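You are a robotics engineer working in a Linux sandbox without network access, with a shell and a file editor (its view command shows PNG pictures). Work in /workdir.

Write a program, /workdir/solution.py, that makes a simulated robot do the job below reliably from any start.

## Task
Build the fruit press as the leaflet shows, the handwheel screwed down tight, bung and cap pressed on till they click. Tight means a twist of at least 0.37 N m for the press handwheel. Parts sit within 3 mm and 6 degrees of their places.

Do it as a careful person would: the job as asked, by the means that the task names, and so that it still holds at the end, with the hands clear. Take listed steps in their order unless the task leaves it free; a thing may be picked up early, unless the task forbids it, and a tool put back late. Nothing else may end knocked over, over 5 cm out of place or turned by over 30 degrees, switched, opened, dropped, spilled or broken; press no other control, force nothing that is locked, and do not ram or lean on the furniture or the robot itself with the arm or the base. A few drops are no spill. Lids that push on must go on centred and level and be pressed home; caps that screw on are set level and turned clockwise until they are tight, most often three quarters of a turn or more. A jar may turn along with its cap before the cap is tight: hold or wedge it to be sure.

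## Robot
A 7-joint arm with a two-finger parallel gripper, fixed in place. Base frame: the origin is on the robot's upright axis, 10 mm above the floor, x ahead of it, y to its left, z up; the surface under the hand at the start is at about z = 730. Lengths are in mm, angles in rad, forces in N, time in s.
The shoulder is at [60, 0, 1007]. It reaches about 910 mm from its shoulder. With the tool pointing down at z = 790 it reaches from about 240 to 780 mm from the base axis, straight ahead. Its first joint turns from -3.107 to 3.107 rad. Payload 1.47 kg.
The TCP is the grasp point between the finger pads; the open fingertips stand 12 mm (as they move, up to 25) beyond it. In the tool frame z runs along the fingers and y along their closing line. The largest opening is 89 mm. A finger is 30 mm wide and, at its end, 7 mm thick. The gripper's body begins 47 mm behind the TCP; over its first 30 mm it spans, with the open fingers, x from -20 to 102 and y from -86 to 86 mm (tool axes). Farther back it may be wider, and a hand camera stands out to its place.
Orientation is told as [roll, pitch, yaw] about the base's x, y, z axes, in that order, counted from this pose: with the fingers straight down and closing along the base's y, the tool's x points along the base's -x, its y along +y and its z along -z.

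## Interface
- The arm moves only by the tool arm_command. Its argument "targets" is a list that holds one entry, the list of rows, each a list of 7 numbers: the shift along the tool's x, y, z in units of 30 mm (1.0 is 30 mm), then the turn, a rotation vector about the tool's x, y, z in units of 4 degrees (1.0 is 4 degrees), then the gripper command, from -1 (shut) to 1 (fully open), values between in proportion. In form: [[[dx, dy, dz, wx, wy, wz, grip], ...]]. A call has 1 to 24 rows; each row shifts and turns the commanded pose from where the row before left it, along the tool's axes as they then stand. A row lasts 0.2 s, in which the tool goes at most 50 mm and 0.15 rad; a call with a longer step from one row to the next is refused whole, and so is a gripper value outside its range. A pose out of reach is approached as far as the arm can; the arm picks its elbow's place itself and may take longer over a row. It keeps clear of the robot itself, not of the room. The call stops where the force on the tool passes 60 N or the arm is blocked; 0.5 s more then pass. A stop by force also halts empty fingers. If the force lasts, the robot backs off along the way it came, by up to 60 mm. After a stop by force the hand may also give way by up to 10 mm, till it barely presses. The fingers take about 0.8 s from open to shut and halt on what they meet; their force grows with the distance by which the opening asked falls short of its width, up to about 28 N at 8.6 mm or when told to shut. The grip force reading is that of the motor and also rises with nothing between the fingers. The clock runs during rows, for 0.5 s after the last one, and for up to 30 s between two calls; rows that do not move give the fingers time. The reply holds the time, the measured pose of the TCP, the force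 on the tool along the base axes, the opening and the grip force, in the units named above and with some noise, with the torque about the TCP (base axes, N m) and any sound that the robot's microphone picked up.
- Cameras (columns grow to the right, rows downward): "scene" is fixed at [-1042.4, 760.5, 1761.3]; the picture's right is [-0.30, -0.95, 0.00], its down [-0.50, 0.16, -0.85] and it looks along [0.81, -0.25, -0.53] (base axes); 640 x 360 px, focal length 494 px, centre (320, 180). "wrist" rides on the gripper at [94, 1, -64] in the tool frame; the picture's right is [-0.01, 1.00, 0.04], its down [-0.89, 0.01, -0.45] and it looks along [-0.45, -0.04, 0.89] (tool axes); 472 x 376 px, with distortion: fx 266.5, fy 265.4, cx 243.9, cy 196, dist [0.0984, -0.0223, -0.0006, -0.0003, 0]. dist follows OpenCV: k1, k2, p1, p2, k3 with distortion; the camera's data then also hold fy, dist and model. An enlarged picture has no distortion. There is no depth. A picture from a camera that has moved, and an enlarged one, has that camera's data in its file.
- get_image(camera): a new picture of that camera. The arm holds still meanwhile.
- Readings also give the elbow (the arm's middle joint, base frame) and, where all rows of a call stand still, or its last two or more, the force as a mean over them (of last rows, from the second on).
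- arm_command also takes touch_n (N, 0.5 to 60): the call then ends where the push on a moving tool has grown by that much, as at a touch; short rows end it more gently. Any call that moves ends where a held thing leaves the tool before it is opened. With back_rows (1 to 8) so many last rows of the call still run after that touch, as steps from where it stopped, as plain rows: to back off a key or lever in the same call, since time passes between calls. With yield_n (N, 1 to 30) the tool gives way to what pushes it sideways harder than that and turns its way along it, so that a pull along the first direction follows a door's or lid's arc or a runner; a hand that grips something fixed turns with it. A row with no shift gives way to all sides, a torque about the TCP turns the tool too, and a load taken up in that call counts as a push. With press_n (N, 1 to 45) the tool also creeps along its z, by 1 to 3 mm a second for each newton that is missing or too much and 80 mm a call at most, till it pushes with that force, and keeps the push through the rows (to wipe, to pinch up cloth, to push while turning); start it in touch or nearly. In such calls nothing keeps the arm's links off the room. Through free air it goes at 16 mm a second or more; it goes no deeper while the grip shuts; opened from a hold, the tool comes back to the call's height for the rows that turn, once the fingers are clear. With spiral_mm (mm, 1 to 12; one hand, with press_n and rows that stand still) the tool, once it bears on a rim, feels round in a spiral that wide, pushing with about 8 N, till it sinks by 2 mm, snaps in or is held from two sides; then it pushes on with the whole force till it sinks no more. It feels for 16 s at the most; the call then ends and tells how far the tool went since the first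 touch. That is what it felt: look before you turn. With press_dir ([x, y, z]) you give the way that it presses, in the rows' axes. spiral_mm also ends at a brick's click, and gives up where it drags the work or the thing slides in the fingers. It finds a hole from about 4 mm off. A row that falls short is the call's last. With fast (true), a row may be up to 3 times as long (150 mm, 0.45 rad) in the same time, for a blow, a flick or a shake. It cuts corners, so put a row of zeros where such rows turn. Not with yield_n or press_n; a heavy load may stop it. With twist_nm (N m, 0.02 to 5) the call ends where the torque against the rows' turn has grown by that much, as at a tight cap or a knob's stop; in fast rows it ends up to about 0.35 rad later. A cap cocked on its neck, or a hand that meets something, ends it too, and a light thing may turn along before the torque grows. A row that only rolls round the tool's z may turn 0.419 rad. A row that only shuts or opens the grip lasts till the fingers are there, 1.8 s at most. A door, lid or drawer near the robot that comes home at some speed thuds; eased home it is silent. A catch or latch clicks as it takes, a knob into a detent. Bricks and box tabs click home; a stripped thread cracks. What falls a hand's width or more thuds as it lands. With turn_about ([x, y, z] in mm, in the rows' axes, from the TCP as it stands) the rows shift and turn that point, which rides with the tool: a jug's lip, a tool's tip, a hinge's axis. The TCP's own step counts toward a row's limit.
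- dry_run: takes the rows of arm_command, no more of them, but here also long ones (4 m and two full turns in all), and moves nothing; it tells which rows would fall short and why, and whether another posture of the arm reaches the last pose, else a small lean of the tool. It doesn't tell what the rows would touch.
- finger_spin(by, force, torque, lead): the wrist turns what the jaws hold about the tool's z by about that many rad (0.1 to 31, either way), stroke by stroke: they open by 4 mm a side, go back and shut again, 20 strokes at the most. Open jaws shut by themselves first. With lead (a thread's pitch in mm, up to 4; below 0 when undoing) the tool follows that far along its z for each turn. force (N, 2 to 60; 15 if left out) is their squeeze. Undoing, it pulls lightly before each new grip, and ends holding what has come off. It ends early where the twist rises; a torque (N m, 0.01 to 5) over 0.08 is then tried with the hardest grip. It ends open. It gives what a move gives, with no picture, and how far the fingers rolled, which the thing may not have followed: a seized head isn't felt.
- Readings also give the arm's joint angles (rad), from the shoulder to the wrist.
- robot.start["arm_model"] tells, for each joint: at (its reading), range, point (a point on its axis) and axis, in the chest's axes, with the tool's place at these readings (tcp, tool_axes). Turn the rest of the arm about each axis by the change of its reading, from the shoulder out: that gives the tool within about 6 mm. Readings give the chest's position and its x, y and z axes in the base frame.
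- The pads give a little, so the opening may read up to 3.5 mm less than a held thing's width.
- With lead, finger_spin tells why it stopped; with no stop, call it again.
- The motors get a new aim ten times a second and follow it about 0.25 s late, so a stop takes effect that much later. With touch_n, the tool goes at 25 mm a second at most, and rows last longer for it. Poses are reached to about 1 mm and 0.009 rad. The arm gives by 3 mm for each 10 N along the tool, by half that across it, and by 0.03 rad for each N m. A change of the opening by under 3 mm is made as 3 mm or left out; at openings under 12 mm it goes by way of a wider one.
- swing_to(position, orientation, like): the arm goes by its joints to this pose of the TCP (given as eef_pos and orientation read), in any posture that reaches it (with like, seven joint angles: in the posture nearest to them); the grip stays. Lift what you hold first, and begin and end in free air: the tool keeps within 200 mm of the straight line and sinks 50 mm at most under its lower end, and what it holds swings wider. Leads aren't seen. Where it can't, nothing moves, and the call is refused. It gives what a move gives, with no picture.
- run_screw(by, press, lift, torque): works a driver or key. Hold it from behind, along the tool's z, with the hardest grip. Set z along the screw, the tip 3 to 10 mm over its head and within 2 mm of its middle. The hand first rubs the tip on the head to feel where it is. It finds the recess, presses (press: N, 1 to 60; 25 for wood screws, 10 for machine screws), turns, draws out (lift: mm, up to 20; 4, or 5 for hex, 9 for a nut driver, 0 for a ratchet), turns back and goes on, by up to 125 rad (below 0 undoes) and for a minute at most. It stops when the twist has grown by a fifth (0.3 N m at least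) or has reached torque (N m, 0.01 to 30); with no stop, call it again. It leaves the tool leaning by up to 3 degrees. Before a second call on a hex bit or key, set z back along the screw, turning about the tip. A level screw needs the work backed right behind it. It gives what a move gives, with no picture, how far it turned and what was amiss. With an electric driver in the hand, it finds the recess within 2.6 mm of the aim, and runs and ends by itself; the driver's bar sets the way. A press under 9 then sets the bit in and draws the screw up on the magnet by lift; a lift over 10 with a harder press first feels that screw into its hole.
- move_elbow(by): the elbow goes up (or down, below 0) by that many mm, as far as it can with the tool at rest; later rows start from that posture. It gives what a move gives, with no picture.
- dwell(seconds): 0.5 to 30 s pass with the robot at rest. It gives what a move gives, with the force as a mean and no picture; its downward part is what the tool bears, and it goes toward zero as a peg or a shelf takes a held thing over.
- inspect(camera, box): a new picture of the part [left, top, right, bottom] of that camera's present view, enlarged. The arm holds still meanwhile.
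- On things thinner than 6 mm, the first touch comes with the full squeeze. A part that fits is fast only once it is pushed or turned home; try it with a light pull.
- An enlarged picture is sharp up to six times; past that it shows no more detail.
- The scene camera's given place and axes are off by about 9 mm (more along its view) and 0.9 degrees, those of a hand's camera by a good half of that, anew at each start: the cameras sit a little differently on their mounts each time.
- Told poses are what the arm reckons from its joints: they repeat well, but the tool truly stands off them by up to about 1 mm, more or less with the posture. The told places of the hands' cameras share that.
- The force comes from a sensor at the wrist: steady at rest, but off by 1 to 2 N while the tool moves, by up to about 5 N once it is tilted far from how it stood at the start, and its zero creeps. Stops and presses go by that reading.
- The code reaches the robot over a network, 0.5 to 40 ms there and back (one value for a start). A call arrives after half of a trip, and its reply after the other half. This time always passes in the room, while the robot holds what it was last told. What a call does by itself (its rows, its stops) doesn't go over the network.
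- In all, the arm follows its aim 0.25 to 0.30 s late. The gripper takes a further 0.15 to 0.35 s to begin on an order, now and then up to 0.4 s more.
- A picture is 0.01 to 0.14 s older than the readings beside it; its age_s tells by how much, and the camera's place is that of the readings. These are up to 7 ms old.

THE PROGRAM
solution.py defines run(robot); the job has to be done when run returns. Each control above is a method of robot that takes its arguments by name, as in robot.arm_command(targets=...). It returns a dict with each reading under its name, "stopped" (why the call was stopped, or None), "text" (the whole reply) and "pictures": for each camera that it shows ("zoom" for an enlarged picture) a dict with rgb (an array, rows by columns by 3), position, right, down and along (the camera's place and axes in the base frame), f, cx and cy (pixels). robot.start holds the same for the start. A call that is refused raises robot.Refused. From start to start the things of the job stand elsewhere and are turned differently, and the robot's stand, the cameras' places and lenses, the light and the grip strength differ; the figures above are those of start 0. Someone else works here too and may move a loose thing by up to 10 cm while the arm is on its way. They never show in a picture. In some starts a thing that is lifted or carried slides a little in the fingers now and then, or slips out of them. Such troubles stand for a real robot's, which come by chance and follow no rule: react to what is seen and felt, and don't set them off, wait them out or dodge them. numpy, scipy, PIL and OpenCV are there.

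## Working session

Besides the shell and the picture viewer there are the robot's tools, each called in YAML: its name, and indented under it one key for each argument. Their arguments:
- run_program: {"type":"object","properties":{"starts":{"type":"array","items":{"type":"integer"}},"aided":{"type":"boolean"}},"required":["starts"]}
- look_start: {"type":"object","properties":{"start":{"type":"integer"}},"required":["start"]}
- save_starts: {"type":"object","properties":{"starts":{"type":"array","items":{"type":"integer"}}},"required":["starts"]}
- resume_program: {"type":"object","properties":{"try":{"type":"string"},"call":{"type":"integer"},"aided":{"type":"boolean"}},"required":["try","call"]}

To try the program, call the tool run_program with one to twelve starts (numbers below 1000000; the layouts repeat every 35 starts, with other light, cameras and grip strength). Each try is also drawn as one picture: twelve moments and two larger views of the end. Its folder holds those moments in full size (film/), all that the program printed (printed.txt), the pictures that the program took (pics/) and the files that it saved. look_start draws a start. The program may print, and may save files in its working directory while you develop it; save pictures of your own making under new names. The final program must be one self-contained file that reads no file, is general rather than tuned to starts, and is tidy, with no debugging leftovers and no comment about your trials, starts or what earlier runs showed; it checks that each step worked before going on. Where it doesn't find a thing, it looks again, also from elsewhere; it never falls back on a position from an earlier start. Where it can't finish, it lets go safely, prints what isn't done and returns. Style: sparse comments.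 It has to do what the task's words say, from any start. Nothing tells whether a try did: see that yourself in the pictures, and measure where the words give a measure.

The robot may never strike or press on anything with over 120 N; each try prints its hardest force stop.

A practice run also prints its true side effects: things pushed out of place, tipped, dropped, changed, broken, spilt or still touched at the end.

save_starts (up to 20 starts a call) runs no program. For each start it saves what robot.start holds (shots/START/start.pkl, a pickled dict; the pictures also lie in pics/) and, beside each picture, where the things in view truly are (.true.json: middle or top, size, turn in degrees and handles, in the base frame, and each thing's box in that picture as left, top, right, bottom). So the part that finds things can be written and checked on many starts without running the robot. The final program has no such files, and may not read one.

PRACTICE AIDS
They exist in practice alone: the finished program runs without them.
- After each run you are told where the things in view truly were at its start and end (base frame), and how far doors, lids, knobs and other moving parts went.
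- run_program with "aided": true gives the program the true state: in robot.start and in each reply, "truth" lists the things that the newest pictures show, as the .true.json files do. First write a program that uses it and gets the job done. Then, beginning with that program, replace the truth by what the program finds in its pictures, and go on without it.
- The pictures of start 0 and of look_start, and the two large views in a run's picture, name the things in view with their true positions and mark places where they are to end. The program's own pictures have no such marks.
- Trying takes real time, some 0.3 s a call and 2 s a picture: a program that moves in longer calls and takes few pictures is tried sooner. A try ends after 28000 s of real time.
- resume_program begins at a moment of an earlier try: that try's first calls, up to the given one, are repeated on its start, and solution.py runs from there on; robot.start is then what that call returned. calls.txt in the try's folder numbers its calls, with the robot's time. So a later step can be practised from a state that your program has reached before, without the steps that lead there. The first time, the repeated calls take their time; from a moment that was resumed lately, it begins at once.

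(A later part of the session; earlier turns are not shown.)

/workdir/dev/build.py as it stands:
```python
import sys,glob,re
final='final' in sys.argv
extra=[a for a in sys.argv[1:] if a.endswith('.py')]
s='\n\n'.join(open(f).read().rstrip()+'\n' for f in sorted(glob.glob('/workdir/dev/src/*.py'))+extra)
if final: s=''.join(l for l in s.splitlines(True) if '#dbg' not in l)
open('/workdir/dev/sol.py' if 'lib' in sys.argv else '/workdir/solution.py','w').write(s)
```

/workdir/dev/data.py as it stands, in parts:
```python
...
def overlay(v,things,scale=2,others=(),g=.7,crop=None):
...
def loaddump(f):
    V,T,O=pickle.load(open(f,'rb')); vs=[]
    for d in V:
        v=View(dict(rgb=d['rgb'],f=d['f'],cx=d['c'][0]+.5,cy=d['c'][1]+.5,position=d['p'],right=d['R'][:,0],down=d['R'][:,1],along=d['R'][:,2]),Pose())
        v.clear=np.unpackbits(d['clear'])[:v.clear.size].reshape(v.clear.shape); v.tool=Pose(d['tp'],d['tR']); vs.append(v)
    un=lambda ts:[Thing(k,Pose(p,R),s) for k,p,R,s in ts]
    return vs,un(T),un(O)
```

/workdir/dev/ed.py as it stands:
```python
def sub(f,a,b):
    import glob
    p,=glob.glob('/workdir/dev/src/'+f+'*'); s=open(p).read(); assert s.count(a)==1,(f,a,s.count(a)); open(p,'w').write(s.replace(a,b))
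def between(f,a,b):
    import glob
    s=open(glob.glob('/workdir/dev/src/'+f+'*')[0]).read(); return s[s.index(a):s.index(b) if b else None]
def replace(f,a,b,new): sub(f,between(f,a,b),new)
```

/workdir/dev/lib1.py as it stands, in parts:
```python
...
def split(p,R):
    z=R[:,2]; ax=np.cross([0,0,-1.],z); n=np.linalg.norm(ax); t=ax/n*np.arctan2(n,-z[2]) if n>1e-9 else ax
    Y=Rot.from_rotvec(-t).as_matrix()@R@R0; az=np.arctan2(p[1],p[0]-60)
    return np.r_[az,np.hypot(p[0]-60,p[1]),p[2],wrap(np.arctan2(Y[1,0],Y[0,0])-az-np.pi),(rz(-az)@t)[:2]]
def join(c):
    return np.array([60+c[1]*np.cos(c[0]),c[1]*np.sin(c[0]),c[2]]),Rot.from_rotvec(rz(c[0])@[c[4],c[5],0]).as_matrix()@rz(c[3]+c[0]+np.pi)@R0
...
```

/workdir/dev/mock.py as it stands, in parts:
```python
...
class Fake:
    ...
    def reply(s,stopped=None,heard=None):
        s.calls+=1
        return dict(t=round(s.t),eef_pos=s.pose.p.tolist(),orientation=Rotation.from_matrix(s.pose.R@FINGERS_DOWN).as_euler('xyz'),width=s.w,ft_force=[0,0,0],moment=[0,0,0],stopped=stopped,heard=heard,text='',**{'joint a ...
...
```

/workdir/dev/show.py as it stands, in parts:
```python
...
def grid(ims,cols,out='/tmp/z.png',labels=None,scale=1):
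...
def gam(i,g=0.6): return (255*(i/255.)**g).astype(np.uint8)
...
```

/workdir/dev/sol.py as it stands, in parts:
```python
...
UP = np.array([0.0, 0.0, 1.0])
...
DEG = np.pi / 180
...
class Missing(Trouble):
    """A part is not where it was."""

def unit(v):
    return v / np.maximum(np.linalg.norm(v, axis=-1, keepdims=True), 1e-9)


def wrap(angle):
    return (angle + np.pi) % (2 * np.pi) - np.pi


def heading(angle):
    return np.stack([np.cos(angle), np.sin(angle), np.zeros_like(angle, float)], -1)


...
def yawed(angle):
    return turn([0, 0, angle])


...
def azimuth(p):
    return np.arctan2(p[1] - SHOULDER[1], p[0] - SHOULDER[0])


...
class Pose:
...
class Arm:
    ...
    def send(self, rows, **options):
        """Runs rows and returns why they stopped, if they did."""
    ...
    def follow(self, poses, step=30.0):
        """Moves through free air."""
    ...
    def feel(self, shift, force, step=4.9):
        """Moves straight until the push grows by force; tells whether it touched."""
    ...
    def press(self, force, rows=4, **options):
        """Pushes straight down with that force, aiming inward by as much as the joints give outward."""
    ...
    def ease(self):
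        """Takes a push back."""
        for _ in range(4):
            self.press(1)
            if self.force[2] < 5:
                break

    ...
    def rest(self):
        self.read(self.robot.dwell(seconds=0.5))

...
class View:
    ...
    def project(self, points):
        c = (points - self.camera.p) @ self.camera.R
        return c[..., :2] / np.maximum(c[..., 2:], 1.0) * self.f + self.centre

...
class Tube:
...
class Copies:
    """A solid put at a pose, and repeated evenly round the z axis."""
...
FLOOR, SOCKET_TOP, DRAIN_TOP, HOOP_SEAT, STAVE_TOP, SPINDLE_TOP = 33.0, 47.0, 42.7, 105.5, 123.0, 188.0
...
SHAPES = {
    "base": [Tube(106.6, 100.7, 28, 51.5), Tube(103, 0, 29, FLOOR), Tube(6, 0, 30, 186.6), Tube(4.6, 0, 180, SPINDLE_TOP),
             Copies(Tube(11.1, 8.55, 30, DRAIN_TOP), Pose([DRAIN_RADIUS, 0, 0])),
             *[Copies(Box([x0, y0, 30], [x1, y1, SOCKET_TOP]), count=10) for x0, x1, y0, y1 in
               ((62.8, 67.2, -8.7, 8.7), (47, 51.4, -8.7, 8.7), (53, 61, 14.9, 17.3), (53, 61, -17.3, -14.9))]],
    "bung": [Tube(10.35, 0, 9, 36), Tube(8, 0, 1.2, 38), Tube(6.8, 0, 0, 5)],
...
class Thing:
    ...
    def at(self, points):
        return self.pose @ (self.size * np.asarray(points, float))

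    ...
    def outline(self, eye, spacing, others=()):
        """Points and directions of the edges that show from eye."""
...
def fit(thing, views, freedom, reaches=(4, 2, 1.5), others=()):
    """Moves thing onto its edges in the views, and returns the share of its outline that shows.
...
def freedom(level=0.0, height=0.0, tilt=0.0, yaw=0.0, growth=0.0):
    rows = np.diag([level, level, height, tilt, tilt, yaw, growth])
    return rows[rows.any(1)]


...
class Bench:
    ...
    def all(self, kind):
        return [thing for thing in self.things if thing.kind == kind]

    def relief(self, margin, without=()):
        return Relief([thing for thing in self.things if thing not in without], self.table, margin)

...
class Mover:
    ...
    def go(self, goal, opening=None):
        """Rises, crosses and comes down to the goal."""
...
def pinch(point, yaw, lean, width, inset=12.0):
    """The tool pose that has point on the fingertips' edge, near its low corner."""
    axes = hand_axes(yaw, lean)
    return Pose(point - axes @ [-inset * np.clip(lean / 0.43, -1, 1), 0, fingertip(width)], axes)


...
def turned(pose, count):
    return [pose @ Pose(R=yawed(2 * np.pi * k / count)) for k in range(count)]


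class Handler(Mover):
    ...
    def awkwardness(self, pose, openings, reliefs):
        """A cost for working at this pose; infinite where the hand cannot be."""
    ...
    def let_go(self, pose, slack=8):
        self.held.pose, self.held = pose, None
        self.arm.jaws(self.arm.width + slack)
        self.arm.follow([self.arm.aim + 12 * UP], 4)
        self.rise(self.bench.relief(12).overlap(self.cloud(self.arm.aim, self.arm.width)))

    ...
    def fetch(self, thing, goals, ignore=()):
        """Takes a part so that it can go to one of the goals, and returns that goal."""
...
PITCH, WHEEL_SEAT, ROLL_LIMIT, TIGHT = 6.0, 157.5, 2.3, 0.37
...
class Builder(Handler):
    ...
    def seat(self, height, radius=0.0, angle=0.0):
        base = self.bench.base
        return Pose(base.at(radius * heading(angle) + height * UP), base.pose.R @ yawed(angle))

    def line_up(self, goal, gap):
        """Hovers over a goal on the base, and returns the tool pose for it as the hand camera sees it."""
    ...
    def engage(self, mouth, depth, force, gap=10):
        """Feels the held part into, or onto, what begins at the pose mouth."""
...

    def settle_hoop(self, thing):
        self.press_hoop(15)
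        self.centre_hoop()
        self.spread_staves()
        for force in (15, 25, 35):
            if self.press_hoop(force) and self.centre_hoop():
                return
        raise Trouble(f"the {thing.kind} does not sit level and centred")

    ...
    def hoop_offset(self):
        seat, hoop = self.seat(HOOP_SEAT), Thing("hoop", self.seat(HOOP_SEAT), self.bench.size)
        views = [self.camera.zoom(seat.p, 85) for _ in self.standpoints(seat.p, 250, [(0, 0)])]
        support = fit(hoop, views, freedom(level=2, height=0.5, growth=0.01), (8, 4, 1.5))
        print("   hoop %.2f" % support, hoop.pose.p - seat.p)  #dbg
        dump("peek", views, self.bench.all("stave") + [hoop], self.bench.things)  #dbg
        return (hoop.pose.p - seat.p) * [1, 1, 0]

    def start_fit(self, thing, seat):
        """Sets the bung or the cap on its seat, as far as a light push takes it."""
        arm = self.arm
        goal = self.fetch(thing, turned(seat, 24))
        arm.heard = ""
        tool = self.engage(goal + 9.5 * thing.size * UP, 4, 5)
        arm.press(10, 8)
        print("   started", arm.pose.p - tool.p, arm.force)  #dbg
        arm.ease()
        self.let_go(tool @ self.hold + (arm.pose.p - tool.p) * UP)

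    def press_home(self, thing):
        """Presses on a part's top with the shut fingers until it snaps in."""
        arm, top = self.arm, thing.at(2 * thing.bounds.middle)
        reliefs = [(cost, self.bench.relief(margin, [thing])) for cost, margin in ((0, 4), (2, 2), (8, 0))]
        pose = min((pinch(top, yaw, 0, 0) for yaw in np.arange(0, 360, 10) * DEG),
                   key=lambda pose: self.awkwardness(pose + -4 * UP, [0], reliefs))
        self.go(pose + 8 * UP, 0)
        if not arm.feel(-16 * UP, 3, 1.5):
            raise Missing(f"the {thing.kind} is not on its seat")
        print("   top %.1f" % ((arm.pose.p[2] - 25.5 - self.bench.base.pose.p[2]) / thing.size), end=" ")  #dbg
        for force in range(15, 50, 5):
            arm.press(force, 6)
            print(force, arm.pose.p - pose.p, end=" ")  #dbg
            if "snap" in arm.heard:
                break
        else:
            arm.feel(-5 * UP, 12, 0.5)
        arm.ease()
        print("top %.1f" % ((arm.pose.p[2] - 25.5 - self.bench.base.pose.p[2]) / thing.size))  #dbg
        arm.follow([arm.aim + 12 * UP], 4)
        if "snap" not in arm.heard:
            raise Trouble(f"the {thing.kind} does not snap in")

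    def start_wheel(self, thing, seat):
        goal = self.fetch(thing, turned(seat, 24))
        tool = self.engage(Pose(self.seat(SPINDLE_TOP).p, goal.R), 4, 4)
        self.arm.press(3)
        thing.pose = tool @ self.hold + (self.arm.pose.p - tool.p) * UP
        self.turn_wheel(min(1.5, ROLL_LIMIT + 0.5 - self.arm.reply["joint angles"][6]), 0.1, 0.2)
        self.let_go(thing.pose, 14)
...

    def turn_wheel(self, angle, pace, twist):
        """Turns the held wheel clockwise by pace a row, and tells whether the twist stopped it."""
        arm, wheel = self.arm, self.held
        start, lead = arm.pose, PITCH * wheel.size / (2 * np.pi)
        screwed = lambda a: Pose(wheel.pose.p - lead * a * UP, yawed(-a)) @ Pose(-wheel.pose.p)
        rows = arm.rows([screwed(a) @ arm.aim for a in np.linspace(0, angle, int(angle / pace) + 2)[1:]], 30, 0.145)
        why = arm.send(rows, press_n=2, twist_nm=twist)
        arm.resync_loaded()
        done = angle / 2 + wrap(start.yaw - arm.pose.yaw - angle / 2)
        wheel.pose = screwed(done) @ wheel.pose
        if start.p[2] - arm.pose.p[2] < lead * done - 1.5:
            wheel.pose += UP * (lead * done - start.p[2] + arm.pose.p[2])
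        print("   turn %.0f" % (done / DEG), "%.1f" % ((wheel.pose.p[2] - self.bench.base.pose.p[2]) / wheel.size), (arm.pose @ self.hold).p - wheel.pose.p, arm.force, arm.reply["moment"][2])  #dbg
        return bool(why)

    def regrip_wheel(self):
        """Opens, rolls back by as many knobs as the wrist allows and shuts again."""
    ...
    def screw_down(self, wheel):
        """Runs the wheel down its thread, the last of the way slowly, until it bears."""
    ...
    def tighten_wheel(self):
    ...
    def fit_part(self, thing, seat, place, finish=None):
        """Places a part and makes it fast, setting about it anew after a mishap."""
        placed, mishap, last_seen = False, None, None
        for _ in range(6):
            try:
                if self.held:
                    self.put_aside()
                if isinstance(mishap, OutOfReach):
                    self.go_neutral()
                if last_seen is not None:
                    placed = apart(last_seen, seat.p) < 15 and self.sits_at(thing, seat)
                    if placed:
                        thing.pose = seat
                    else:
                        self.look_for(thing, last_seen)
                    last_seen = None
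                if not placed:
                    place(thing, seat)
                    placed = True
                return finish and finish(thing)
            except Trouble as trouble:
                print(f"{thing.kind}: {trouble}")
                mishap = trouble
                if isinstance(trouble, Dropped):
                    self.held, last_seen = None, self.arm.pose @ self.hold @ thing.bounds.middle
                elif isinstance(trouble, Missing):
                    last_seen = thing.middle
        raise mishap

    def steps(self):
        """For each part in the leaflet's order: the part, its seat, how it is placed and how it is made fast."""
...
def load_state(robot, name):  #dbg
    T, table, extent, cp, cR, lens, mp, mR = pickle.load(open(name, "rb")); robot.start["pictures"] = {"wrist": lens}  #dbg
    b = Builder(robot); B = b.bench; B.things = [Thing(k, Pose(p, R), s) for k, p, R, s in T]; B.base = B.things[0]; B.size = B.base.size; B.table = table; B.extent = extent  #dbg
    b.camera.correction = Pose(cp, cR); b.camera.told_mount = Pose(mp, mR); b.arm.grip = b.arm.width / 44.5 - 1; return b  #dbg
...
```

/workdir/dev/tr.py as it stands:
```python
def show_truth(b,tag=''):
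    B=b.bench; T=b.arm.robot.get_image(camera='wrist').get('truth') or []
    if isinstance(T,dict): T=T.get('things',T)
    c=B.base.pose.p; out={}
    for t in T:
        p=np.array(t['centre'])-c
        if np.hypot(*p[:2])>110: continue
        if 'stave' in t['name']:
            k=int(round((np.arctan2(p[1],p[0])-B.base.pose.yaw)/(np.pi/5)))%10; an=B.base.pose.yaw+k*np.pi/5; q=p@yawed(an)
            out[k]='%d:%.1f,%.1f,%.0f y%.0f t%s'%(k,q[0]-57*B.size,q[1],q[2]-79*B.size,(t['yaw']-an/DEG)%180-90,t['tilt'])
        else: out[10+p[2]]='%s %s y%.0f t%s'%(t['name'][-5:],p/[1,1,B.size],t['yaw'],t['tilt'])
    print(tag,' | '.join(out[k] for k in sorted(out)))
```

```bash
cd /workdir && cat > /tmp/p.py <<'E'
import sys; sys.path.insert(0,'/workdir/dev')
from ed import *
sub('a_','''def unit(v):''','''class Unseated(Trouble):
    """A part rests on the rim of its seat."""


def unit(v):''')
replace('i_','    def start_fit(','    def turn_wheel(','''    def start_fit(self, thing, seat):
        """Sets the bung or the cap on its seat, as far as the pads can push it."""
        arm = self.arm
        goal = self.fetch(thing, turned(seat, 24))
        arm.heard = ""
        tool = self.line_up(goal + 9.5 * thing.size * UP, 10)
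        arm.follow([tool + 3.5 * UP], 5)
        arm.feel(-7.5 * UP, 5, 1.2)
        print("   started", arm.pose.p - tool.p, end=" ")  #dbg
        arm.press(15, 10)
        print(arm.pose.p - tool.p, arm.force)  #dbg
        arm.ease()
        self.let_go(tool @ self.hold + (arm.pose.p - tool.p) * UP)

    def press_home(self, thing, seat):
        """Presses on a part's top with the shut fingers until it snaps in."""
        arm, top = self.arm, thing.at(2 * thing.bounds.middle)
        reliefs = [(cost, self.bench.relief(margin, [thing])) for cost, margin in ((0, 4), (2, 2), (8, 0))]
        pose = min((pinch(top, yaw, 0, 0) for yaw in np.arange(0, 360, 10) * DEG),
                   key=lambda pose: self.awkwardness(pose + -4 * UP, [0], reliefs))
        self.go(pose + 12 * UP, 0)
        if not arm.feel(-22 * UP, 3, 1.5):
            raise Missing(f"the {thing.kind} is not on its seat")
        print("   top %.1f" % ((arm.pose.p[2] - 25.5 - self.bench.base.pose.p[2]) / thing.size), end=" ")  #dbg
        for force in range(15, 50, 5):
            arm.press(force, 6)
            print(force, arm.pose.p - pose.p, end=" ")  #dbg
            if "snap" in arm.heard:
                break
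        else:
            arm.feel(-5 * UP, 12, 0.5)
        arm.ease()
        thing.pose += (arm.pose.p - pose.p) * UP
        print("top %.1f" % ((arm.pose.p[2] - 25.5 - self.bench.base.pose.p[2]) / thing.size))  #dbg
        arm.follow([arm.aim + 12 * UP], 4)
        if "snap" not in arm.heard:
            raise (Unseated if thing.pose.p[2] > seat.p[2] + 7 else Trouble)(f"the {thing.kind} does not snap in")

    def start_wheel(self, thing, seat):
        goal = self.fetch(thing, turned(seat, 24))
        tool = self.engage(Pose(self.seat(SPINDLE_TOP).p, goal.R), 4, 4)
        self.arm.press(3)
        thing.pose = tool @ self.hold + (self.arm.pose.p - tool.p) * UP
        self.turn_wheel(min(1.5, ROLL_LIMIT + 0.5 - self.arm.reply["joint angles"][6]), 0.1, 0.2)
        self.let_go(thing.pose, 14)

    def screw_wheel(self, thing, seat):
        axis = thing.pose.p
        self.feel_wheel(thing)
        self.fetch(thing, [thing.pose])
        thing.pose += (axis - thing.pose.p) * [1, 1, 0]
        try:
            self.regrip_wheel()
            self.screw_down(thing)
            self.tighten_wheel()
        finally:
            self.let_go(thing.pose, 22)

    def feel_wheel(self, wheel):
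        """Finds the wheel's height on the spindle by touch."""
        arm, yaw = self.arm, azimuth(wheel.pose.p)
        pose = pinch(wheel.at([0, 0, 18]) + 23 * heading(yaw + np.pi / 2), yaw, 0, 0)
        self.go(pose + 9 * UP, 0)
        if not arm.feel((self.seat(WHEEL_SEAT - 15).p - wheel.pose.p) * UP, 2, 1.5):
            raise Missing("the handwheel is not on the spindle")
        wheel.pose += (arm.pose.p - pose.p) * UP
        print("   felt", arm.pose.p - pose.p, "%.1f" % ((wheel.pose.p[2] - self.bench.base.pose.p[2]) / wheel.size))  #dbg
        arm.follow([arm.aim + 10 * UP], 4)

''')
sub('i_','    def settle_hoop(self, thing):','    def settle_hoop(self, thing, seat):')
sub('i_','return finish and finish(thing)','return finish and finish(thing, seat)')
sub('i_','''                    last_seen = thing.middle
''','''                    last_seen = thing.middle
                elif isinstance(trouble, Unseated):
                    placed = False
''')
E
python3 /tmp/p.py; cat > dev/e16.py <<'E'
def run(robot):
    import os
    n=os.getcwd().split('start')[-1].split('_')[0]
    b=load_state(robot,f'/workdir/runs/042_start{n}/s17.pkl'); a=b.arm; B=b.bench; w=B.all('handwheel')[0]
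    def readings(n):
        r=[]
        for _ in range(n): a.rest(); r.append(a.reply['moment'][2])
        return ' '.join('%.2f'%x for x in r)
    def tw():
        print('stop',readings(8))
        b.regrip_wheel(); print('regripped',readings(8)); p0=a.pose; w0=a.width
        a.press(12,8); print('pressed',readings(8),a.force,a.pose.p-p0.p)
        for k in range(14):
            a.send([[0,0,0,0,0,.2,a.grip]]); s=readings(5)
            print('%.1f'%(wrap(p0.yaw-a.pose.yaw)/DEG),s,a.force,a.pose.p-p0.p,'%.1f'%(a.width-w0))
            if np.mean(list(map(float,s.split())))>.55: break
        a.ease()
    b.tighten_wheel=tw
    show_truth(b)
    b.fit_part(w,b.seat(184),b.start_wheel,b.screw_wheel)
    b.feel_wheel(w); b.hoop_offset()
    show_truth(b)
E
python3 dev/build.py dev/tr.py dev/e16.py && python3 -c "import solution"; ls runs | tail -5
```

```text
041_start4
042_start1
042_start13
042_start17
042_start4
```

resume_program:
  try: "042_start13"
  call: 683
  aided: true

```text
start 13: the program ran to its end; ended at 1253 s after 263 calls; force stops 0; side effects: none; picture: runs/043_start13/film.png
truly, at the start (base frame, mm): oak stave middle [378.0, 535.0, 787.0], turned -173.0 degrees; oak stave middle [383.0, 496.0, 787.0], turned -173.0 degrees; oak stave middle [387.0, 456.0, 787.0], turned -173.0 degrees; oak stave middle [392.0, 417.0, 787.0], turned -173.0 degrees; oak stave middle [396.0, 378.0, 787.0], turned -173.0 degrees; oak stave middle [438.0, 542.0, 787.0], turned -173.0 degrees; oak stave middle [442.0, 503.0, 787.0], turned -173.0 degrees; oak stave middle [447.0, 463.0, 787.0], turned -173.0 degrees; oak stave middle [451.0, 424.0, 787.0], turned -173.0 degrees; oak stave middle [456.0, 385.0, 787.0], turned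 -173.0 degrees; basket hoop middle [413.0, -104.0, 749.0], turned -37.0 degrees; drain grid middle [448.0, -242.0, 747.0], turned -27.0 degrees; pressing plate middle [624.0, 16.0, 768.0], turned -157.0 degrees; pressing block middle [547.0, -350.0, 749.0], turned 138.0 degrees; pressing block middle [308.0, 572.0, 749.0], turned -45.0 degrees; thrust ring middle [340.0, 163.0, 743.0], turned 10.0 degrees
truly, at the end (base frame, mm): oak stave middle [509.0, 203.0, 814.0], turned -117.0 degrees; oak stave middle [566.0, 231.0, 814.0], turned 171.0 degrees; oak stave middle [610.0, 187.0, 814.0], turned -81.0 degrees; oak stave middle [582.0, 131.0, 814.0], turned -154.0 degrees; oak stave middle [520.0, 141.0, 814.0], turned 135.0 degrees; oak stave middle [533.0, 226.0, 814.0], turned -153.0 degrees; oak stave middle [595.0, 217.0, 814.0], turned 135.0 degrees; oak stave middle [605.0, 154.0, 814.0], turned -117.0 degrees; oak stave middle [549.0, 126.0, 814.0], turned 171.0 degrees; oak stave middle [505.0, 170.0, 814.0], turned -82.0 degrees; basket hoop middle [558.0, 179.0, 849.0], turned -29.0 degrees; pressing plate middle [557.0, 179.0, 815.0], turned -149.0 degrees; pressing block middle [558.0, 180.0, 871.0], turned 47.0 degrees; pressing block middle [557.0, 179.0, 852.0], turned 52.0 degrees; thrust ring middle [557.0, 179.0, 884.0], turned -17.0 degrees; press handwheel middle [558.0, 179.0, 896.0], turned -104.0 degrees
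  turn 218 175.4 [-0.1 -0.6  0. ] [-0.1  0.5  0.6] -0.02
   regrip 0.8 [-0.5  0.2 -0.2] [-2.  -0.8  0.9]
   turn 240 171.4 [-0.3 -0.6 -0. ] [ 2.4 -0.3  2.2] 0.03
   regrip 0.8 [-0.6  0.3  0.2] [-0.2  0.7  0. ]
   turn 239 167.4 [-0.2 -0.6  0.1] [-1.6 -1.6  1.6] 0.02
   regrip 0.8 [-0.5  0.3  0. ] [-0.2  0.6  0.1]
   turn 240 163.4 [-0.4 -0.4  0.2] [-3.8  1.7  2.2] 0.03
   regrip 0.8 [-0.  -0.3  0.6] [-0.1  0.3  0.1]
   turn 240 159.4 [-0.1  0.2  0.6] [-3.   2.1  0.3] 0.02
   regrip 0.8 [-0.6  0.1 -0.4] [-1.1 -0.5  0.7]
   turn 18 159.1 [-0.6  0.1 -0.4] [1.4 0.9 0.2] 0.0
   STOPPED 1117.4 stopped in row 11: the torque grew by the amount asked; the commanded pose is now the meas [560.4 179.8 913.4] ['fit_part', 'screw_wheel', 'screw_down', 'turn_wheel', 'send']
   turn 148 156.6 [ 0.1 -0.2 -0.7] [-2.8 -2.3  0.8] -0.15
stop -0.14 -0.12 -0.10 -0.13 -0.14 -0.14 -0.14 -0.14
   regrip 0.8 [-0.3 -0.  -0.3] [-0.2  0.3  0.5]
regripped -0.14 -0.13 -0.10 -0.07 -0.14 -0.11 -0.09 -0.07
pressed 0.08 -0.04 -0.07 0.03 0.13 0.08 0.13 0.15 [-2.1 -0.3 10.9] [-0.2 -0.1 -0.6]
0.3 0.15 0.11 0.14 0.12 0.14 [-1.9 -0.  10.6] [-0.2 -0.1 -0.9] 0.0
1.4 0.18 -0.02 -0.05 0.02 0.15 [-1.9 -0.2 10.5] [-0.2 -0.2 -1.5] 0.0
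2.2 0.03 0.10 0.11 -0.06 0.22 [-1.1  0.5  8.8] [-0.3 -0.1 -1.9] 0.0
3.0 0.26 0.05 0.20 0.13 0.06 [-1.1  0.4  8.9] [-0.4  0.1 -2.5] 0.0
3.7 0.14 0.01 0.21 0.28 0.26 [-0.3  0.7  7.1] [-0.2  0.2 -3.1] 0.0
4.3 0.21 0.20 0.28 0.32 0.23 [-0.1  1.1  5.8] [-0.4 -0.1 -3.7] 0.0
5.2 0.43 0.33 0.27 0.06 0.26 [1.7 1.4 4.8] [-0.7 -0.6 -4.5] 0.0
5.7 0.39 0.30 0.16 0.28 0.34 [ 0.5 -0.1  5.7] [-1.  -0.4 -5.7] 0.0
6.8 0.32 0.41 0.22 0.30 0.28 [1.6 0.1 5.3] [-1.4 -1.2 -6.4] 0.0
7.4 0.40 0.22 0.29 0.20 0.26 [ 1.4 -1.   4.6] [-1.9 -1.7 -7.3] 0.0
8.5 0.28 0.37 0.23 0.33 0.38 [-1.6 -2.5  3.5] [-2.9 -1.7 -8.3] 0.0
9.1 0.17 0.37 0.35 0.12 0.01 [-2.1 -1.3  0.8] [-2.8 -1.2 -8.6] 0.0
9.9 0.40 0.13 0.04 0.39 0.38 [-2.4 -1.9  1.3] [-3.1 -1.4 -9.1] 0.0
10.6 0.06 0.30 0.25 0.28 0.01 [-2.2 -1.8  0.8] [-2.8 -0.9 -9.3] 0.0
   felt [0.3 0.1 0. ] 156.6
   hoop 0.42 [-1.8 -0.7  0.1]
 0:2.3,-4.3,0 y-7 t0 | 1:2.1,-6.4,0 y-6 t0 | 2:1.1,-8.1,0 y-6 t0 | 3:-0.4,-8.2,0 y-7 t0 | 4:-2.2,-8.1,0 y-6 t0 | 5:-3.5,-6.1,0 y-6 t0 | 6:-2.9,-3.8,0 y-6 t0 | 7:-2.4,-3.1,0 y-6 t0 | 8:-0.3,-2.1,0 y-6 t0 | 9:2.4,-2.9,0 y-6 t0 |  grid [-2.1 -1.1 41.9] y-152 t0 | plate [-3.1 -1.1 80.2] y-149 t0 |  hoop [ -2.1  -1.1 116.4] y-29 t0 | block [ -3.1  -1.1 119.6] y52 t0 | block [ -2.1  -0.1 139.8] y47 t0 |  ring [ -3.1  -1.1 153.7] y-17 t0
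```

```bash
cd /workdir; grep -l finger_spin dev/*.py runs/*/*.py 2>/dev/null | head; grep -c finger_spin runs/0[34]*/calls.txt | grep -v ":0"; grep -v "^ *$" runs/039_start4/printed.txt | tail -25 | cut -c1-400; grep -v "^ *$" runs/040_start4/printed.txt | tail -22 | cut -c1-300;  grep -v "^ *$" runs/043_start13/printed.txt | head -24 | cut -c1-200
```

```text
dev/e7.py
dev/e9.py
runs/012_start1/solution.py
runs/014_start1/solution.py
turn 158.2 [1.  2.2] -132 [ 3.3 -4.1  1.2] 0.03 
regrip 52.8 157.2 [-2.7  3.4] 108 [-0.   0.2  0.1] -0.01 
turn 152.6 [-0.4 -3.6] -132 [ 0.7 -8.2  4.3] 0.02 
regrip 51.6 150.7 [-4.2  4.8] 108 [-4.2 -3.1  2.2] -0.03 
turn 148.5 [6.2 3.4] 0 [13.7 -2.4  2.2] 0.08 
regrip 52.4 144.2 [-7.9  5.2] 120 [ 2.8  3.1 -0.1] 0.03 
   STOPPED 664.7 stopped in row 12: the torque grew by the amount asked; the commanded pose is now the meas [516.2 249.8 897.3] ['_run_module_as_main', '_run_code', '<module>', 'run', 'send']
slow 144.1 [-6.6  7. ] 107 [0.1 0.8 0.2] -0.02 stopped in row 12: the torque grew by the amount asked; the 
106.1 0.03 52.4; 105.1 0.02 52.4; 104.2 0.06 52.4; 103.2 0.06 52.4; 102.4 0.06 52.4; 101.2 0.06 52.4; 100.3 0.06 52.4; 99.2 0.06 52.4; 98.4 0.07 52.4; 97.4 0.1 52.4; 96.0 0.09 52.4; 95.2 0.09 52.4; 94.3 0.08 52.4; 93.2 0.08 52.4; 92.2 0.11 52.4; 91.6 0.11 52.4; 90.2 0.11 52.4; 89.1 0.12 52.4; 88.4 0.12 52.4; 87.1 0.11 52.4; 86.3 0.14 52.4; 85.2 0.13 52.4; 84.3 0.14 52.4; 83.2 0.14 52.4; 82.4 0.14 
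   plan 1.7 [  0.9 550.2 766.5   1.    0.    0. ] [  0.5 523.7 930.3   0.    0.    0. ]
   check cap 0.58 [-0.8  3.2 -0.4] yaw 0.0 tilt 0.0 s 0.994
   grip w 20.0 of 19.9 [ 3.3 -0.7  0.1] [-0.1  0.3 -0.2]
   hold 0.36 foot [-1.  -0.1  0.1] turn [-0.  4. -0.] s 0.984
   base 0.49 [-0.4  0.3  0.1] 0.00
touch 183.9 [ 0.7 -0.8] -6 [ 3.9  2.5 -2.3] -0.01 stopped in row 8: the force on the tool changed by as much a
press 5 181.3 [ 0.7 -1. ] -6 [4.8 3.  0.9] 0.0 
press 10 180.8 [ 0.2 -1.2] -6 [5.  2.1 5.7] 0.0 
press 15 180.9 [ 0.  -1.2] -6 [ 5.2  2.1 11.5] 0.0 
press 20 180.8 [-0.1 -1.2] -6 [ 4.8  1.9 16.8] 0.0 
press 25 177.8 [-0.8 -1.5] -6 [ 4.4  1.8 20.3] 0.03 
press 30 177.7 [-0.9 -1.5] -6 [ 3.4  1.1 27.1] 0.03 
press 40 177.2 [-1.3 -1.7] -6 [ 2.5  0.7 35.9] 0.01 
press 1 178.1 [-0.5 -1.3] -6 [ 3.   1.9 14.8] -0.01 
   hoop 0.35 [ 2.5 -2.4  0.2]
 0:1.5,-1.2,1 y-1 t0 | 1:-0.2,-1.9,1 y-0 t0 | 2:-1.2,-2.1,1 y1 t0 | 3:-1.5,-0.9,1 y-0 t0 | 4:-2.6,-0.5,1 y-0 t0 | 5:-2.3,0.7,1 y-0 t0 | 6:-2.2,1.9,1 y2 t2 | 7:-1.2,1.3,1 y-0 t2 | 8:-0.4,1.6,1 y1 t2 | 9:0.4,-0.4,1 y1 t1 | plate [-0.8 -0.1 80.8] y-95 t0 |  hoop [  1.2  -3.1 117.1] y-170 t0 | block [ -0.8  -0.1 120.3] y-144 t0 | block [ -1.8  -0.1 140.6] y63 t0 |  ring [ -0.8  -0.1 154.5] y141 t0 | w
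elbow: [170.9, 44.1, 1279.9]
chest position: [0.1, -0.1, 1006.9]
chest axes: [[1.0, 0.0, 0.0], [0.0, 1.0, 0.0], [0.0, 0.0, 1.0]]
 0:0.2,-0.9,1 y-1 t0 | 1:-0.2,-1.9,1 y-0 t0 | 2:-1.2,-2.1,1 y-0 t0 | 3:-1.5,-0.9,1 y-0 t0 | 4:-1.6,-0.9,1 y-0 t0 | 5:-1.8,-0.1,1 y-0 t0 | 6:-1.3,0.9,1 y2 t1 | 7:-1.1,-0.1,1 y-0 t2 | 8:-0.2,0.7,1 y2 t2 | 9:0.4,-0.4,1 y1 t0 | plate [ 0.2 -0.1 80.8] y-96 t0 |  hoop [  1.2  -3.1 117.1] y-171 t0 | block 
   plan 1.7 [  0.9 550.2 766.5   1.    0.    0. ] [  0.5 523.7 933.5   0.    0.    0. ]
   check cap 0.61 [ 0.2 -0.9 -0.1] yaw 0.0 tilt 0.0 s 0.996
Traceback (most recent call last):
  File "solution.py", line 1492, in run
    c=B.all('cap')[0]; b.start_fit(c,top); b.press_home(c); b.hoop_offset()
                       ~~~~~~~~~~~^^^^^^^
  File "solution.py", line 1371, in start_fit
    goal = self.fetch(thing, turned(mouth + -9 * UP, 24))
  File "solution.py", line 1200, in fetch
    self.take(thing, plan[0])
    ~~~~~~~~~^^^^^^^^^^^^^^^^
  File "solution.py", line 1118, in take
    raise Missing(f"the fingers met something beside the {thing.kind}")
<run_path>.Missing: the fingers met something beside the cap
 0:-0.6,0.6,0 y-2 t0 | 1:-0.2,-0.5,0 y-1 t1 | 2:-0.4,-0.1,0 y0 t0 | 3:0.0,-0.1,0 y-1 t0 | 4:-0.1,0.2,0 y-1 t0 | 5:-0.1,-0.8,0 y-1 t0 | 6:0.4,0.2,0 y0 t0 | 7:-0.6,0.0,0 y0 t0 | 8:-0.1,0.1,0 y0 t0 | 9:-
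   plan 0.5 [ -0.2 533.6 766.9   0.2   0.    0. ] [  0.3 531.5 939.8  -0.1   0.    0. ]
   check handwheel 0.45 [-2.7  2.2  0. ] yaw 0.0 tilt 0.0 s 0.996
   grip w 0.0 of 47.1 [0.2 0.6 0.1] [-0.5  0.6  0.1]
handwheel: the fingers did not close on the handwheel
   look_for handwheel ['0.13'] [511.4 -65.5 748.1] [-70.1  32.2   8.5]
   plan 0.5 [ -0.1 456.1 766.9   0.1   0.    0. ] [  0.3 531.5 939.8  -0.1   0.    0. ]
   check handwheel 0.48 [ 2.   0.  -0.2] yaw 0.1 tilt 0.0 s 0.997
   grip w 47.9 of 47.1 [-0.1  0.4 -0.5] [-0.4  0.6  0.2]
   hold 0.46 foot [ 0.9 -0.1 -1.3] turn [0.  1.2 0. ] s 0.996
   base 0.59 [ 0.3 -0.1  0.1] -0.01
   probe [0. 0. 0.] True [ 0.6 -0.   0.7] [0.2 0.5 0.4]
   hold 0.44 foot [ 0.2 -0.  -0.4] turn [ 0.  -0.5  0. ] s 0.999
   base 0.60 [0.3 0.1 0.1] -0.01
   probe [0. 0. 0.] True [ 0.7 -0.3  0.4] [0.6 0.5 0.5]
   hold 0.44 foot [ 0.  -0.  -0.2] turn [-0.  -0.3  0. ] s 0.999
   base 0.59 [ 0.4 -0.2  0.1] 0.01
   probe [1.4 0.  0. ] True [ 2.4 -0.6 -2.8] [ 0.1  0.6 -1.4]
   turn 86 184.4 [ 0.5 -3.3 -3.4] [ 2.6 -1.6 -1.2] 0.02
   felt [ 0.3 -0.2 -5.1] 179.0
   plan 0.6 [  0.3 531.9 935.1   0.5   0.   -0. ] [  0.3 531.9 935.1   0.5   0.   -0. ]
   check handwheel 0.48 [ 0.5  0.9 -0. ] yaw 0.1 tilt 0.0 s 1.000
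   grip w 47.9 of 47.1 [ 0.4  0.  -0.1] [-0.5  0.4  0.4]
   regrip 0.8 [-0.2 -0.2 -0. ] [-0.6  0.3  0.3]
```

```bash
cd /workdir && cat dev/dv.py; cat dev/show.py; ls runs/043_start13/*.pkl | head -20; python3 dev/dv.py 043_start13 2 0.6 check_hand
```

```text
# dv.py run cols scale pattern...
from data import *
ims=[];L=[]
for pat in sys.argv[4:]:
    for f in sorted(glob.glob(f'/workdir/runs/{sys.argv[1]}/d*{pat}*.pkl')):
        V,T,O=loaddump(f)
        for v in V:
            v.rgb=v.rgb.copy(); v.rgb[...,2][v.clear==0]|=64
            ims.append(overlay(v,T,float(sys.argv[3]),O)); L.append(f.split('/')[-1][:-4])
grid(ims,int(sys.argv[2]),labels=L)
import sys,pickle,numpy as np,cv2
def grid(ims,cols,out='/tmp/z.png',labels=None,scale=1):
    if scale!=1: ims=[cv2.resize(i,None,fx=scale,fy=scale,interpolation=cv2.INTER_AREA if scale<1 else cv2.INTER_CUBIC) for i in ims]
    H=max(i.shape[0] for i in ims);W=max(i.shape[1] for i in ims)
    o=np.zeros((H*((len(ims)+cols-1)//cols),W*cols,3),np.uint8)
    for k,i in enumerate(ims):
        i=np.ascontiguousarray(i if i.ndim==3 else np.dstack([i]*3)).astype(np.uint8)
        if labels: cv2.putText(i,str(labels[k]),(2,12),0,0.45,(0,255,0),1)
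        o[H*(k//cols):H*(k//cols)+i.shape[0],W*(k%cols):W*(k%cols)+i.shape[1]]=i
    cv2.imwrite(out,o[...,::-1])
def gam(i,g=0.6): return (255*(i/255.)**g).astype(np.uint8)
if __name__=='__main__':
    P=pickle.load(open(sys.argv[1]+'/pics.pkl','rb'))
    if len(sys.argv)==2: print([(i,p['tag']) for i,p in enumerate(P)])
    else:
        ids=[int(x) for x in sys.argv[3:]]
        grid([gam(P[i]['rgb'],0.75) for i in ids],int(sys.argv[2]),labels=ids)
runs/043_start13/d001_check_handwheel.pkl
runs/043_start13/d002_look_handwheel.pkl
runs/043_start13/d003_check_handwheel.pkl
runs/043_start13/d004_hold_handwheel.pkl
runs/043_start13/d005_base_base.pkl
runs/043_start13/d006_hold_handwheel.pkl
runs/043_start13/d007_base_base.pkl
runs/043_start13/d008_hold_handwheel.pkl
runs/043_start13/d009_base_base.pkl
runs/043_start13/d010_check_handwheel.pkl
runs/043_start13/d011_peek_stave.pkl
```

View /tmp/z.png

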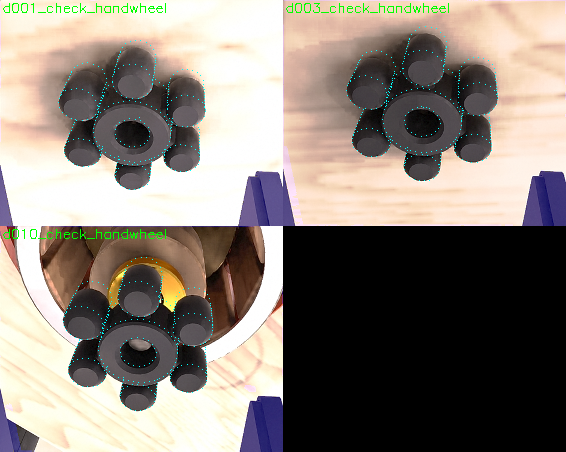

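```bash
cd /workdir && sed -n 1,60p dev/data.py | grep -n "def " ; grep -n "def overlay" -A10 dev/data.py; cat > /tmp/w.py <<'E'
import sys; sys.path.insert(0,'/workdir/dev')
from data import *
ims=[]
for f in ['d003_check_handwheel','d010_check_handwheel']:
    V,T,O=loaddump(f'/workdir/runs/043_start13/{f}.pkl'); v=V[0]; print(v.rgb.shape)
    v.rgb=gam(v.rgb,.55); im=overlay(v,T,2.2,O); h,w=im.shape[:2]; ims.append(im[int(.08*h):int(.88*h),int(.17*w):int(.8*w)])
grid(ims,2)
E
python3 dev/build.py lib; python3 /tmp/w.py
```

```text
6:def loadpic(f):
8:def truth(i):
13:def runviews(run,width=89):
22:def survey(n):
31:def mosaic(V,lo,hi,pitch,z):
36:def overlay(v,things,scale=2,others=(),g=.7,crop=None):
46:def getbase(n):
56:def loadfound(n): return [Thing(k,Pose(p,R),s) for k,p,R,s in pickle.load(open(f'/tmp/found{n}.pkl','rb'))]
57:def seeing(V,t): return sorted([v for v in V if v.sample(t.at(t.bounds.corners())[None])[1].all()],key=lambda v:apart(v.camera.p,t.middle))
58:def crop(v,p,r,size=110):
36:def overlay(v,things,scale=2,others=(),g=.7,crop=None):
37-    im=cv2.resize(gam(v.rgb,g),None,fx=scale,fy=scale,interpolation=cv2.INTER_CUBIC)
38-    for t in things:
39-        p,a=t.outline(v.camera.p,2.0,[o for o in others if o is not t])
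40-        for u in (v.project(p)+.5)*scale-.5:
41-            x,y=int(round(u[0])),int(round(u[1]))
42-            if 0<=x<im.shape[1] and 0<=y<im.shape[0]: im[y,x]=(0,255,255)
43-    if crop:
44-        u=(v.project(things[0].middle)*scale).astype(int); im=np.pad(im,((crop,crop),(crop,crop),(0,0)))[max(u[1],0):u[1]+2*crop,max(u[0],0):u[0]+2*crop]
45-    return im
46-def getbase(n):
(376, 472, 3)
(376, 472, 3)
```

View /tmp/z.png

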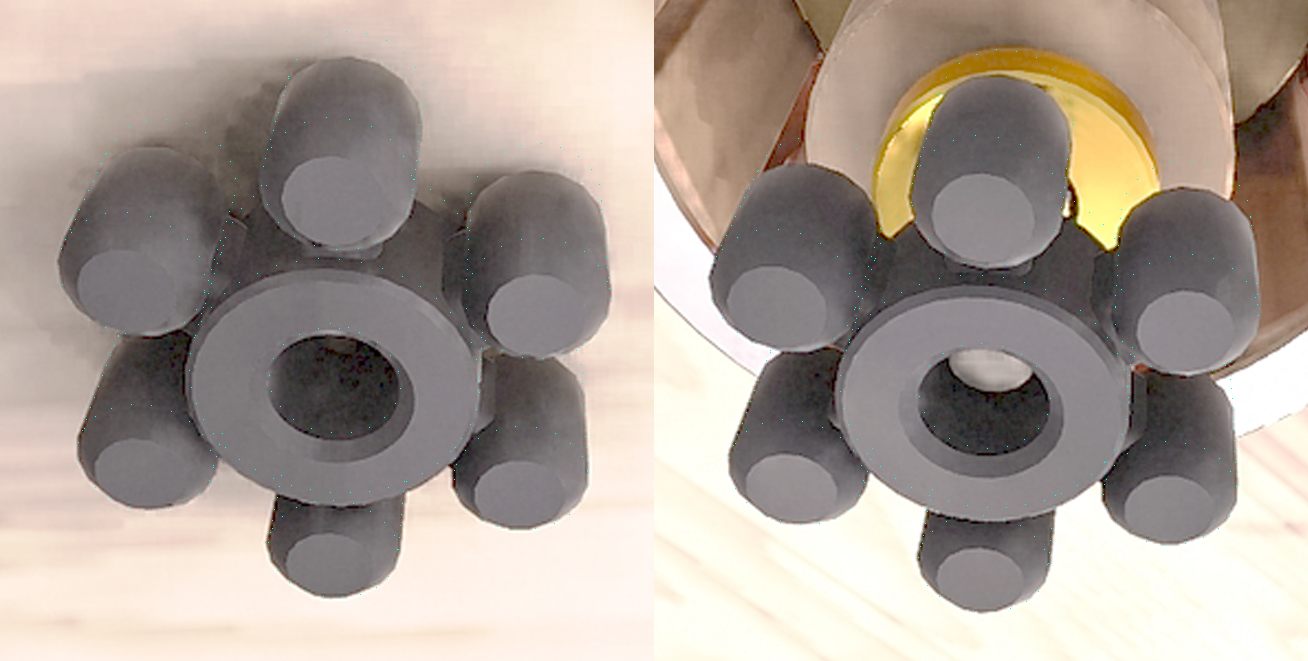

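```bash
cd /workdir && cat > /tmp/w.py <<'E'
import sys; sys.path.insert(0,'/workdir/dev')
from data import *
import sol
from scipy.optimize import minimize
def shape(q):
    R,H,hole,kr,kR,z0,z1,c,cz=q
    return [Tube(R,hole,1,H-1),Tube(R-1,hole+1,0,H),Copies(Tube(kr,0,z0+cz,z1-cz),Pose([kR,0,0]),6),Copies(Tube(kr-c,0,z0,z1),Pose([kR,0,0]),6)]
D=[]
for r,fs in [('043_start13',['d003_check_handwheel','d002_look_handwheel']),('043_start13',['d010_check_handwheel']),('043_start13',['d001_check_handwheel']),('043_start13',['d004_hold_handwheel'])]:
    V=[];
    for f in fs[::-1]:
        v,T,O=loaddump(f'/workdir/runs/{r}/{f}.pkl'); V+=v
    D.append((V,T[0]))
def ev(q,pr=False):
    sol.SHAPES['handwheel']=shape(q); tot=0; out=[]
    for V,t in D:
        s=Thing('handwheel',t.pose,.9395); su=fit(s,V,freedom(level=2,yaw=.03,height=.4),(3,1.2,.8)); tot+=su; out.append(s)
        if pr: print('%.2f'%su,(s.pose.p-t.pose.p)@yawed(V[-1].tool.yaw),s.pose.p)
    return out if pr else tot
q=np.array([13.7,18,6.2,6.6,21.3,1,17,2,2]); best=ev(q); print(best)
for step in (.8,.4,.4,.2):
    for i in range(len(q)):
        for d in (step,-step):
            while True:
                p=q.copy(); p[i]+=d; e=ev(p)
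                if e>best: best,q=e,p
                else: break
    print(best,q,flush=True)
S=ev(q,True); ims=[]
for (V,t),s in zip(D,S):
    v=V[-1]; im=cv2.resize(gam(v.rgb,.6),None,fx=1.3,fy=1.3)
    for u in (v.project(s.outline(v.camera.p,1.5)[0])+.5)*1.3-.5: cv2.circle(im,tuple(u.round().astype(int)),1,(255,0,0),-1)
    ims.append(im[30:440,90:520])
grid([ims[0],ims[1],ims[3]],3)
E
time OMP_NUM_THREADS=1 python3 /tmp/w.py
```

```text
1.1206743491708615
1.3066038526487187 [14.5 17.2  6.2  6.6 21.3  0.2 17.8  2.   2.8]
1.3909843973316378 [14.9 17.2  6.2  6.6 21.7  0.2 17.8  2.   2.4]
1.3909843973316378 [14.9 17.2  6.2  6.6 21.7  0.2 17.8  2.   2.4]
1.5020435623969848 [15.1 17.   6.2  6.6 21.5  0.2 17.8  2.2  2.4]
0.30 [-1.9  0.3 -0. ] [511.5 -65.2 739.4]
0.38 [-1.8  0.3  0.1] [559.6 179.7 907.9]
0.41 [-2.   0.3  0.1] [579.4 -97.5 739.8]
0.41 [-1.5  0.2  0.1] [559.3 180.4 925. ]
real	0m40.997s
user	0m39.567s
sys	0m0.384s
```

View /tmp/z.png

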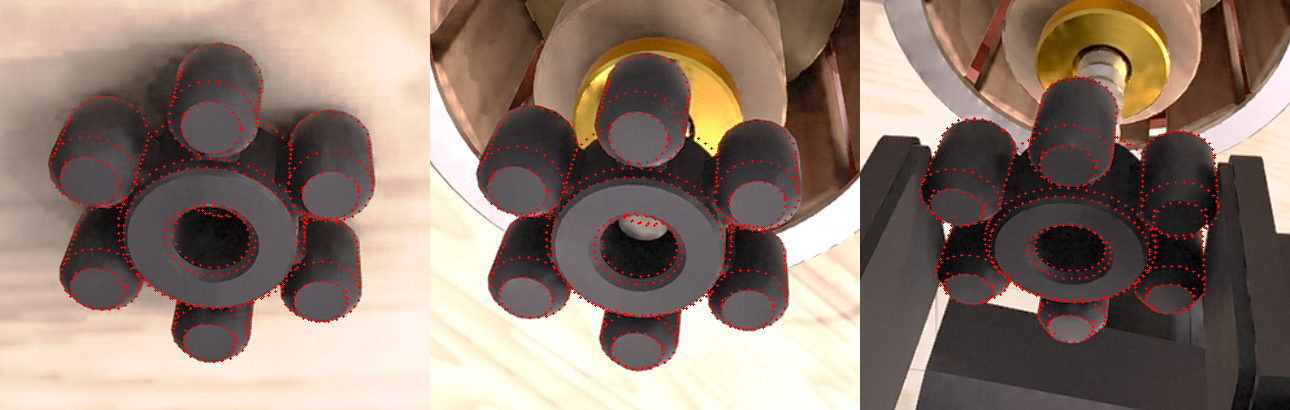

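```bash
cd /workdir && grep -l "found{" /tmp/*.py dev/*.py; sed -n 13,30p dev/data.py; sed -n 46,56p dev/data.py
```

```text
/tmp/a.py
/tmp/c.py
/tmp/m.py
dev/data.py
dev/m.py
def runviews(run,width=89):
    n=int(run.split('start')[-1]); s=pickle.load(open(f'/workdir/shots/{n}/start.pkl','rb'))
    class R: start=s
    cam=HandCamera(Arm(R)); V=[]
    for f in sorted(glob.glob(run+'/pics/*zoom.png')):
        v=View(loadpic(f),Pose()); v.tool=v.told@cam.told_mount.inv(); v.name=f.split('/')[-1][:3]
        for so in finger_solids(width): v.hide(v.tool@so.corners(7))
        V.append(v)
    return V,s
def survey(n):
    run=sorted(glob.glob(f'/workdir/runs/01[5-9]_start{n}'))[-1]; V,s=runviews(run); V=[v for v in V]
    k=sum(1 for v in V if v.f<1.3*s['pictures']['wrist']['f']); wide,zoom,tiles=V[0:2*k:2],V[1:2*k:2],V[2*k:]
    c,_=reddest_disc([View(s['pictures']['scene'],Pose())],785)
    if not os.path.exists(run+'/cal.pkl'):
        co,z=calibrate(wide+tiles,c,740.); pickle.dump((co.p,co.R,z),open(run+'/cal.pkl','wb'))
    p,R,z=pickle.load(open(run+'/cal.pkl','rb'))
    for v in V: v.camera=v.told@Pose(p,R)
    return wide,zoom,tiles,c,z
def getbase(n):
    wide,zoom,tiles,c,z=survey(n)
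    c,_=reddest_disc(wide,z+45)
    em=EdgeMap(zoom,c-140,c+140,z)
    near=apart(em.grid,c)<25
    sc,b=max((em.candidates(Thing('base',Pose(),s),[0],1,near)[0] for s in np.arange(.9,1.09,.01)),key=lambda f:f[0])
    sc2,b=em.candidates(Thing('base',Pose(),b.size),np.arange(0,360,2)*DEG,1,near)[0]
    b.q=fit(b,zoom,freedom(2,.5,0,.03,.01))
    return wide,zoom,tiles,b,z
GOOD=[n for n in range(35) if n not in (6,9,16,24,29,34)]
def loadfound(n): return [Thing(k,Pose(p,R),s) for k,p,R,s in pickle.load(open(f'/tmp/found{n}.pkl','rb'))]
```

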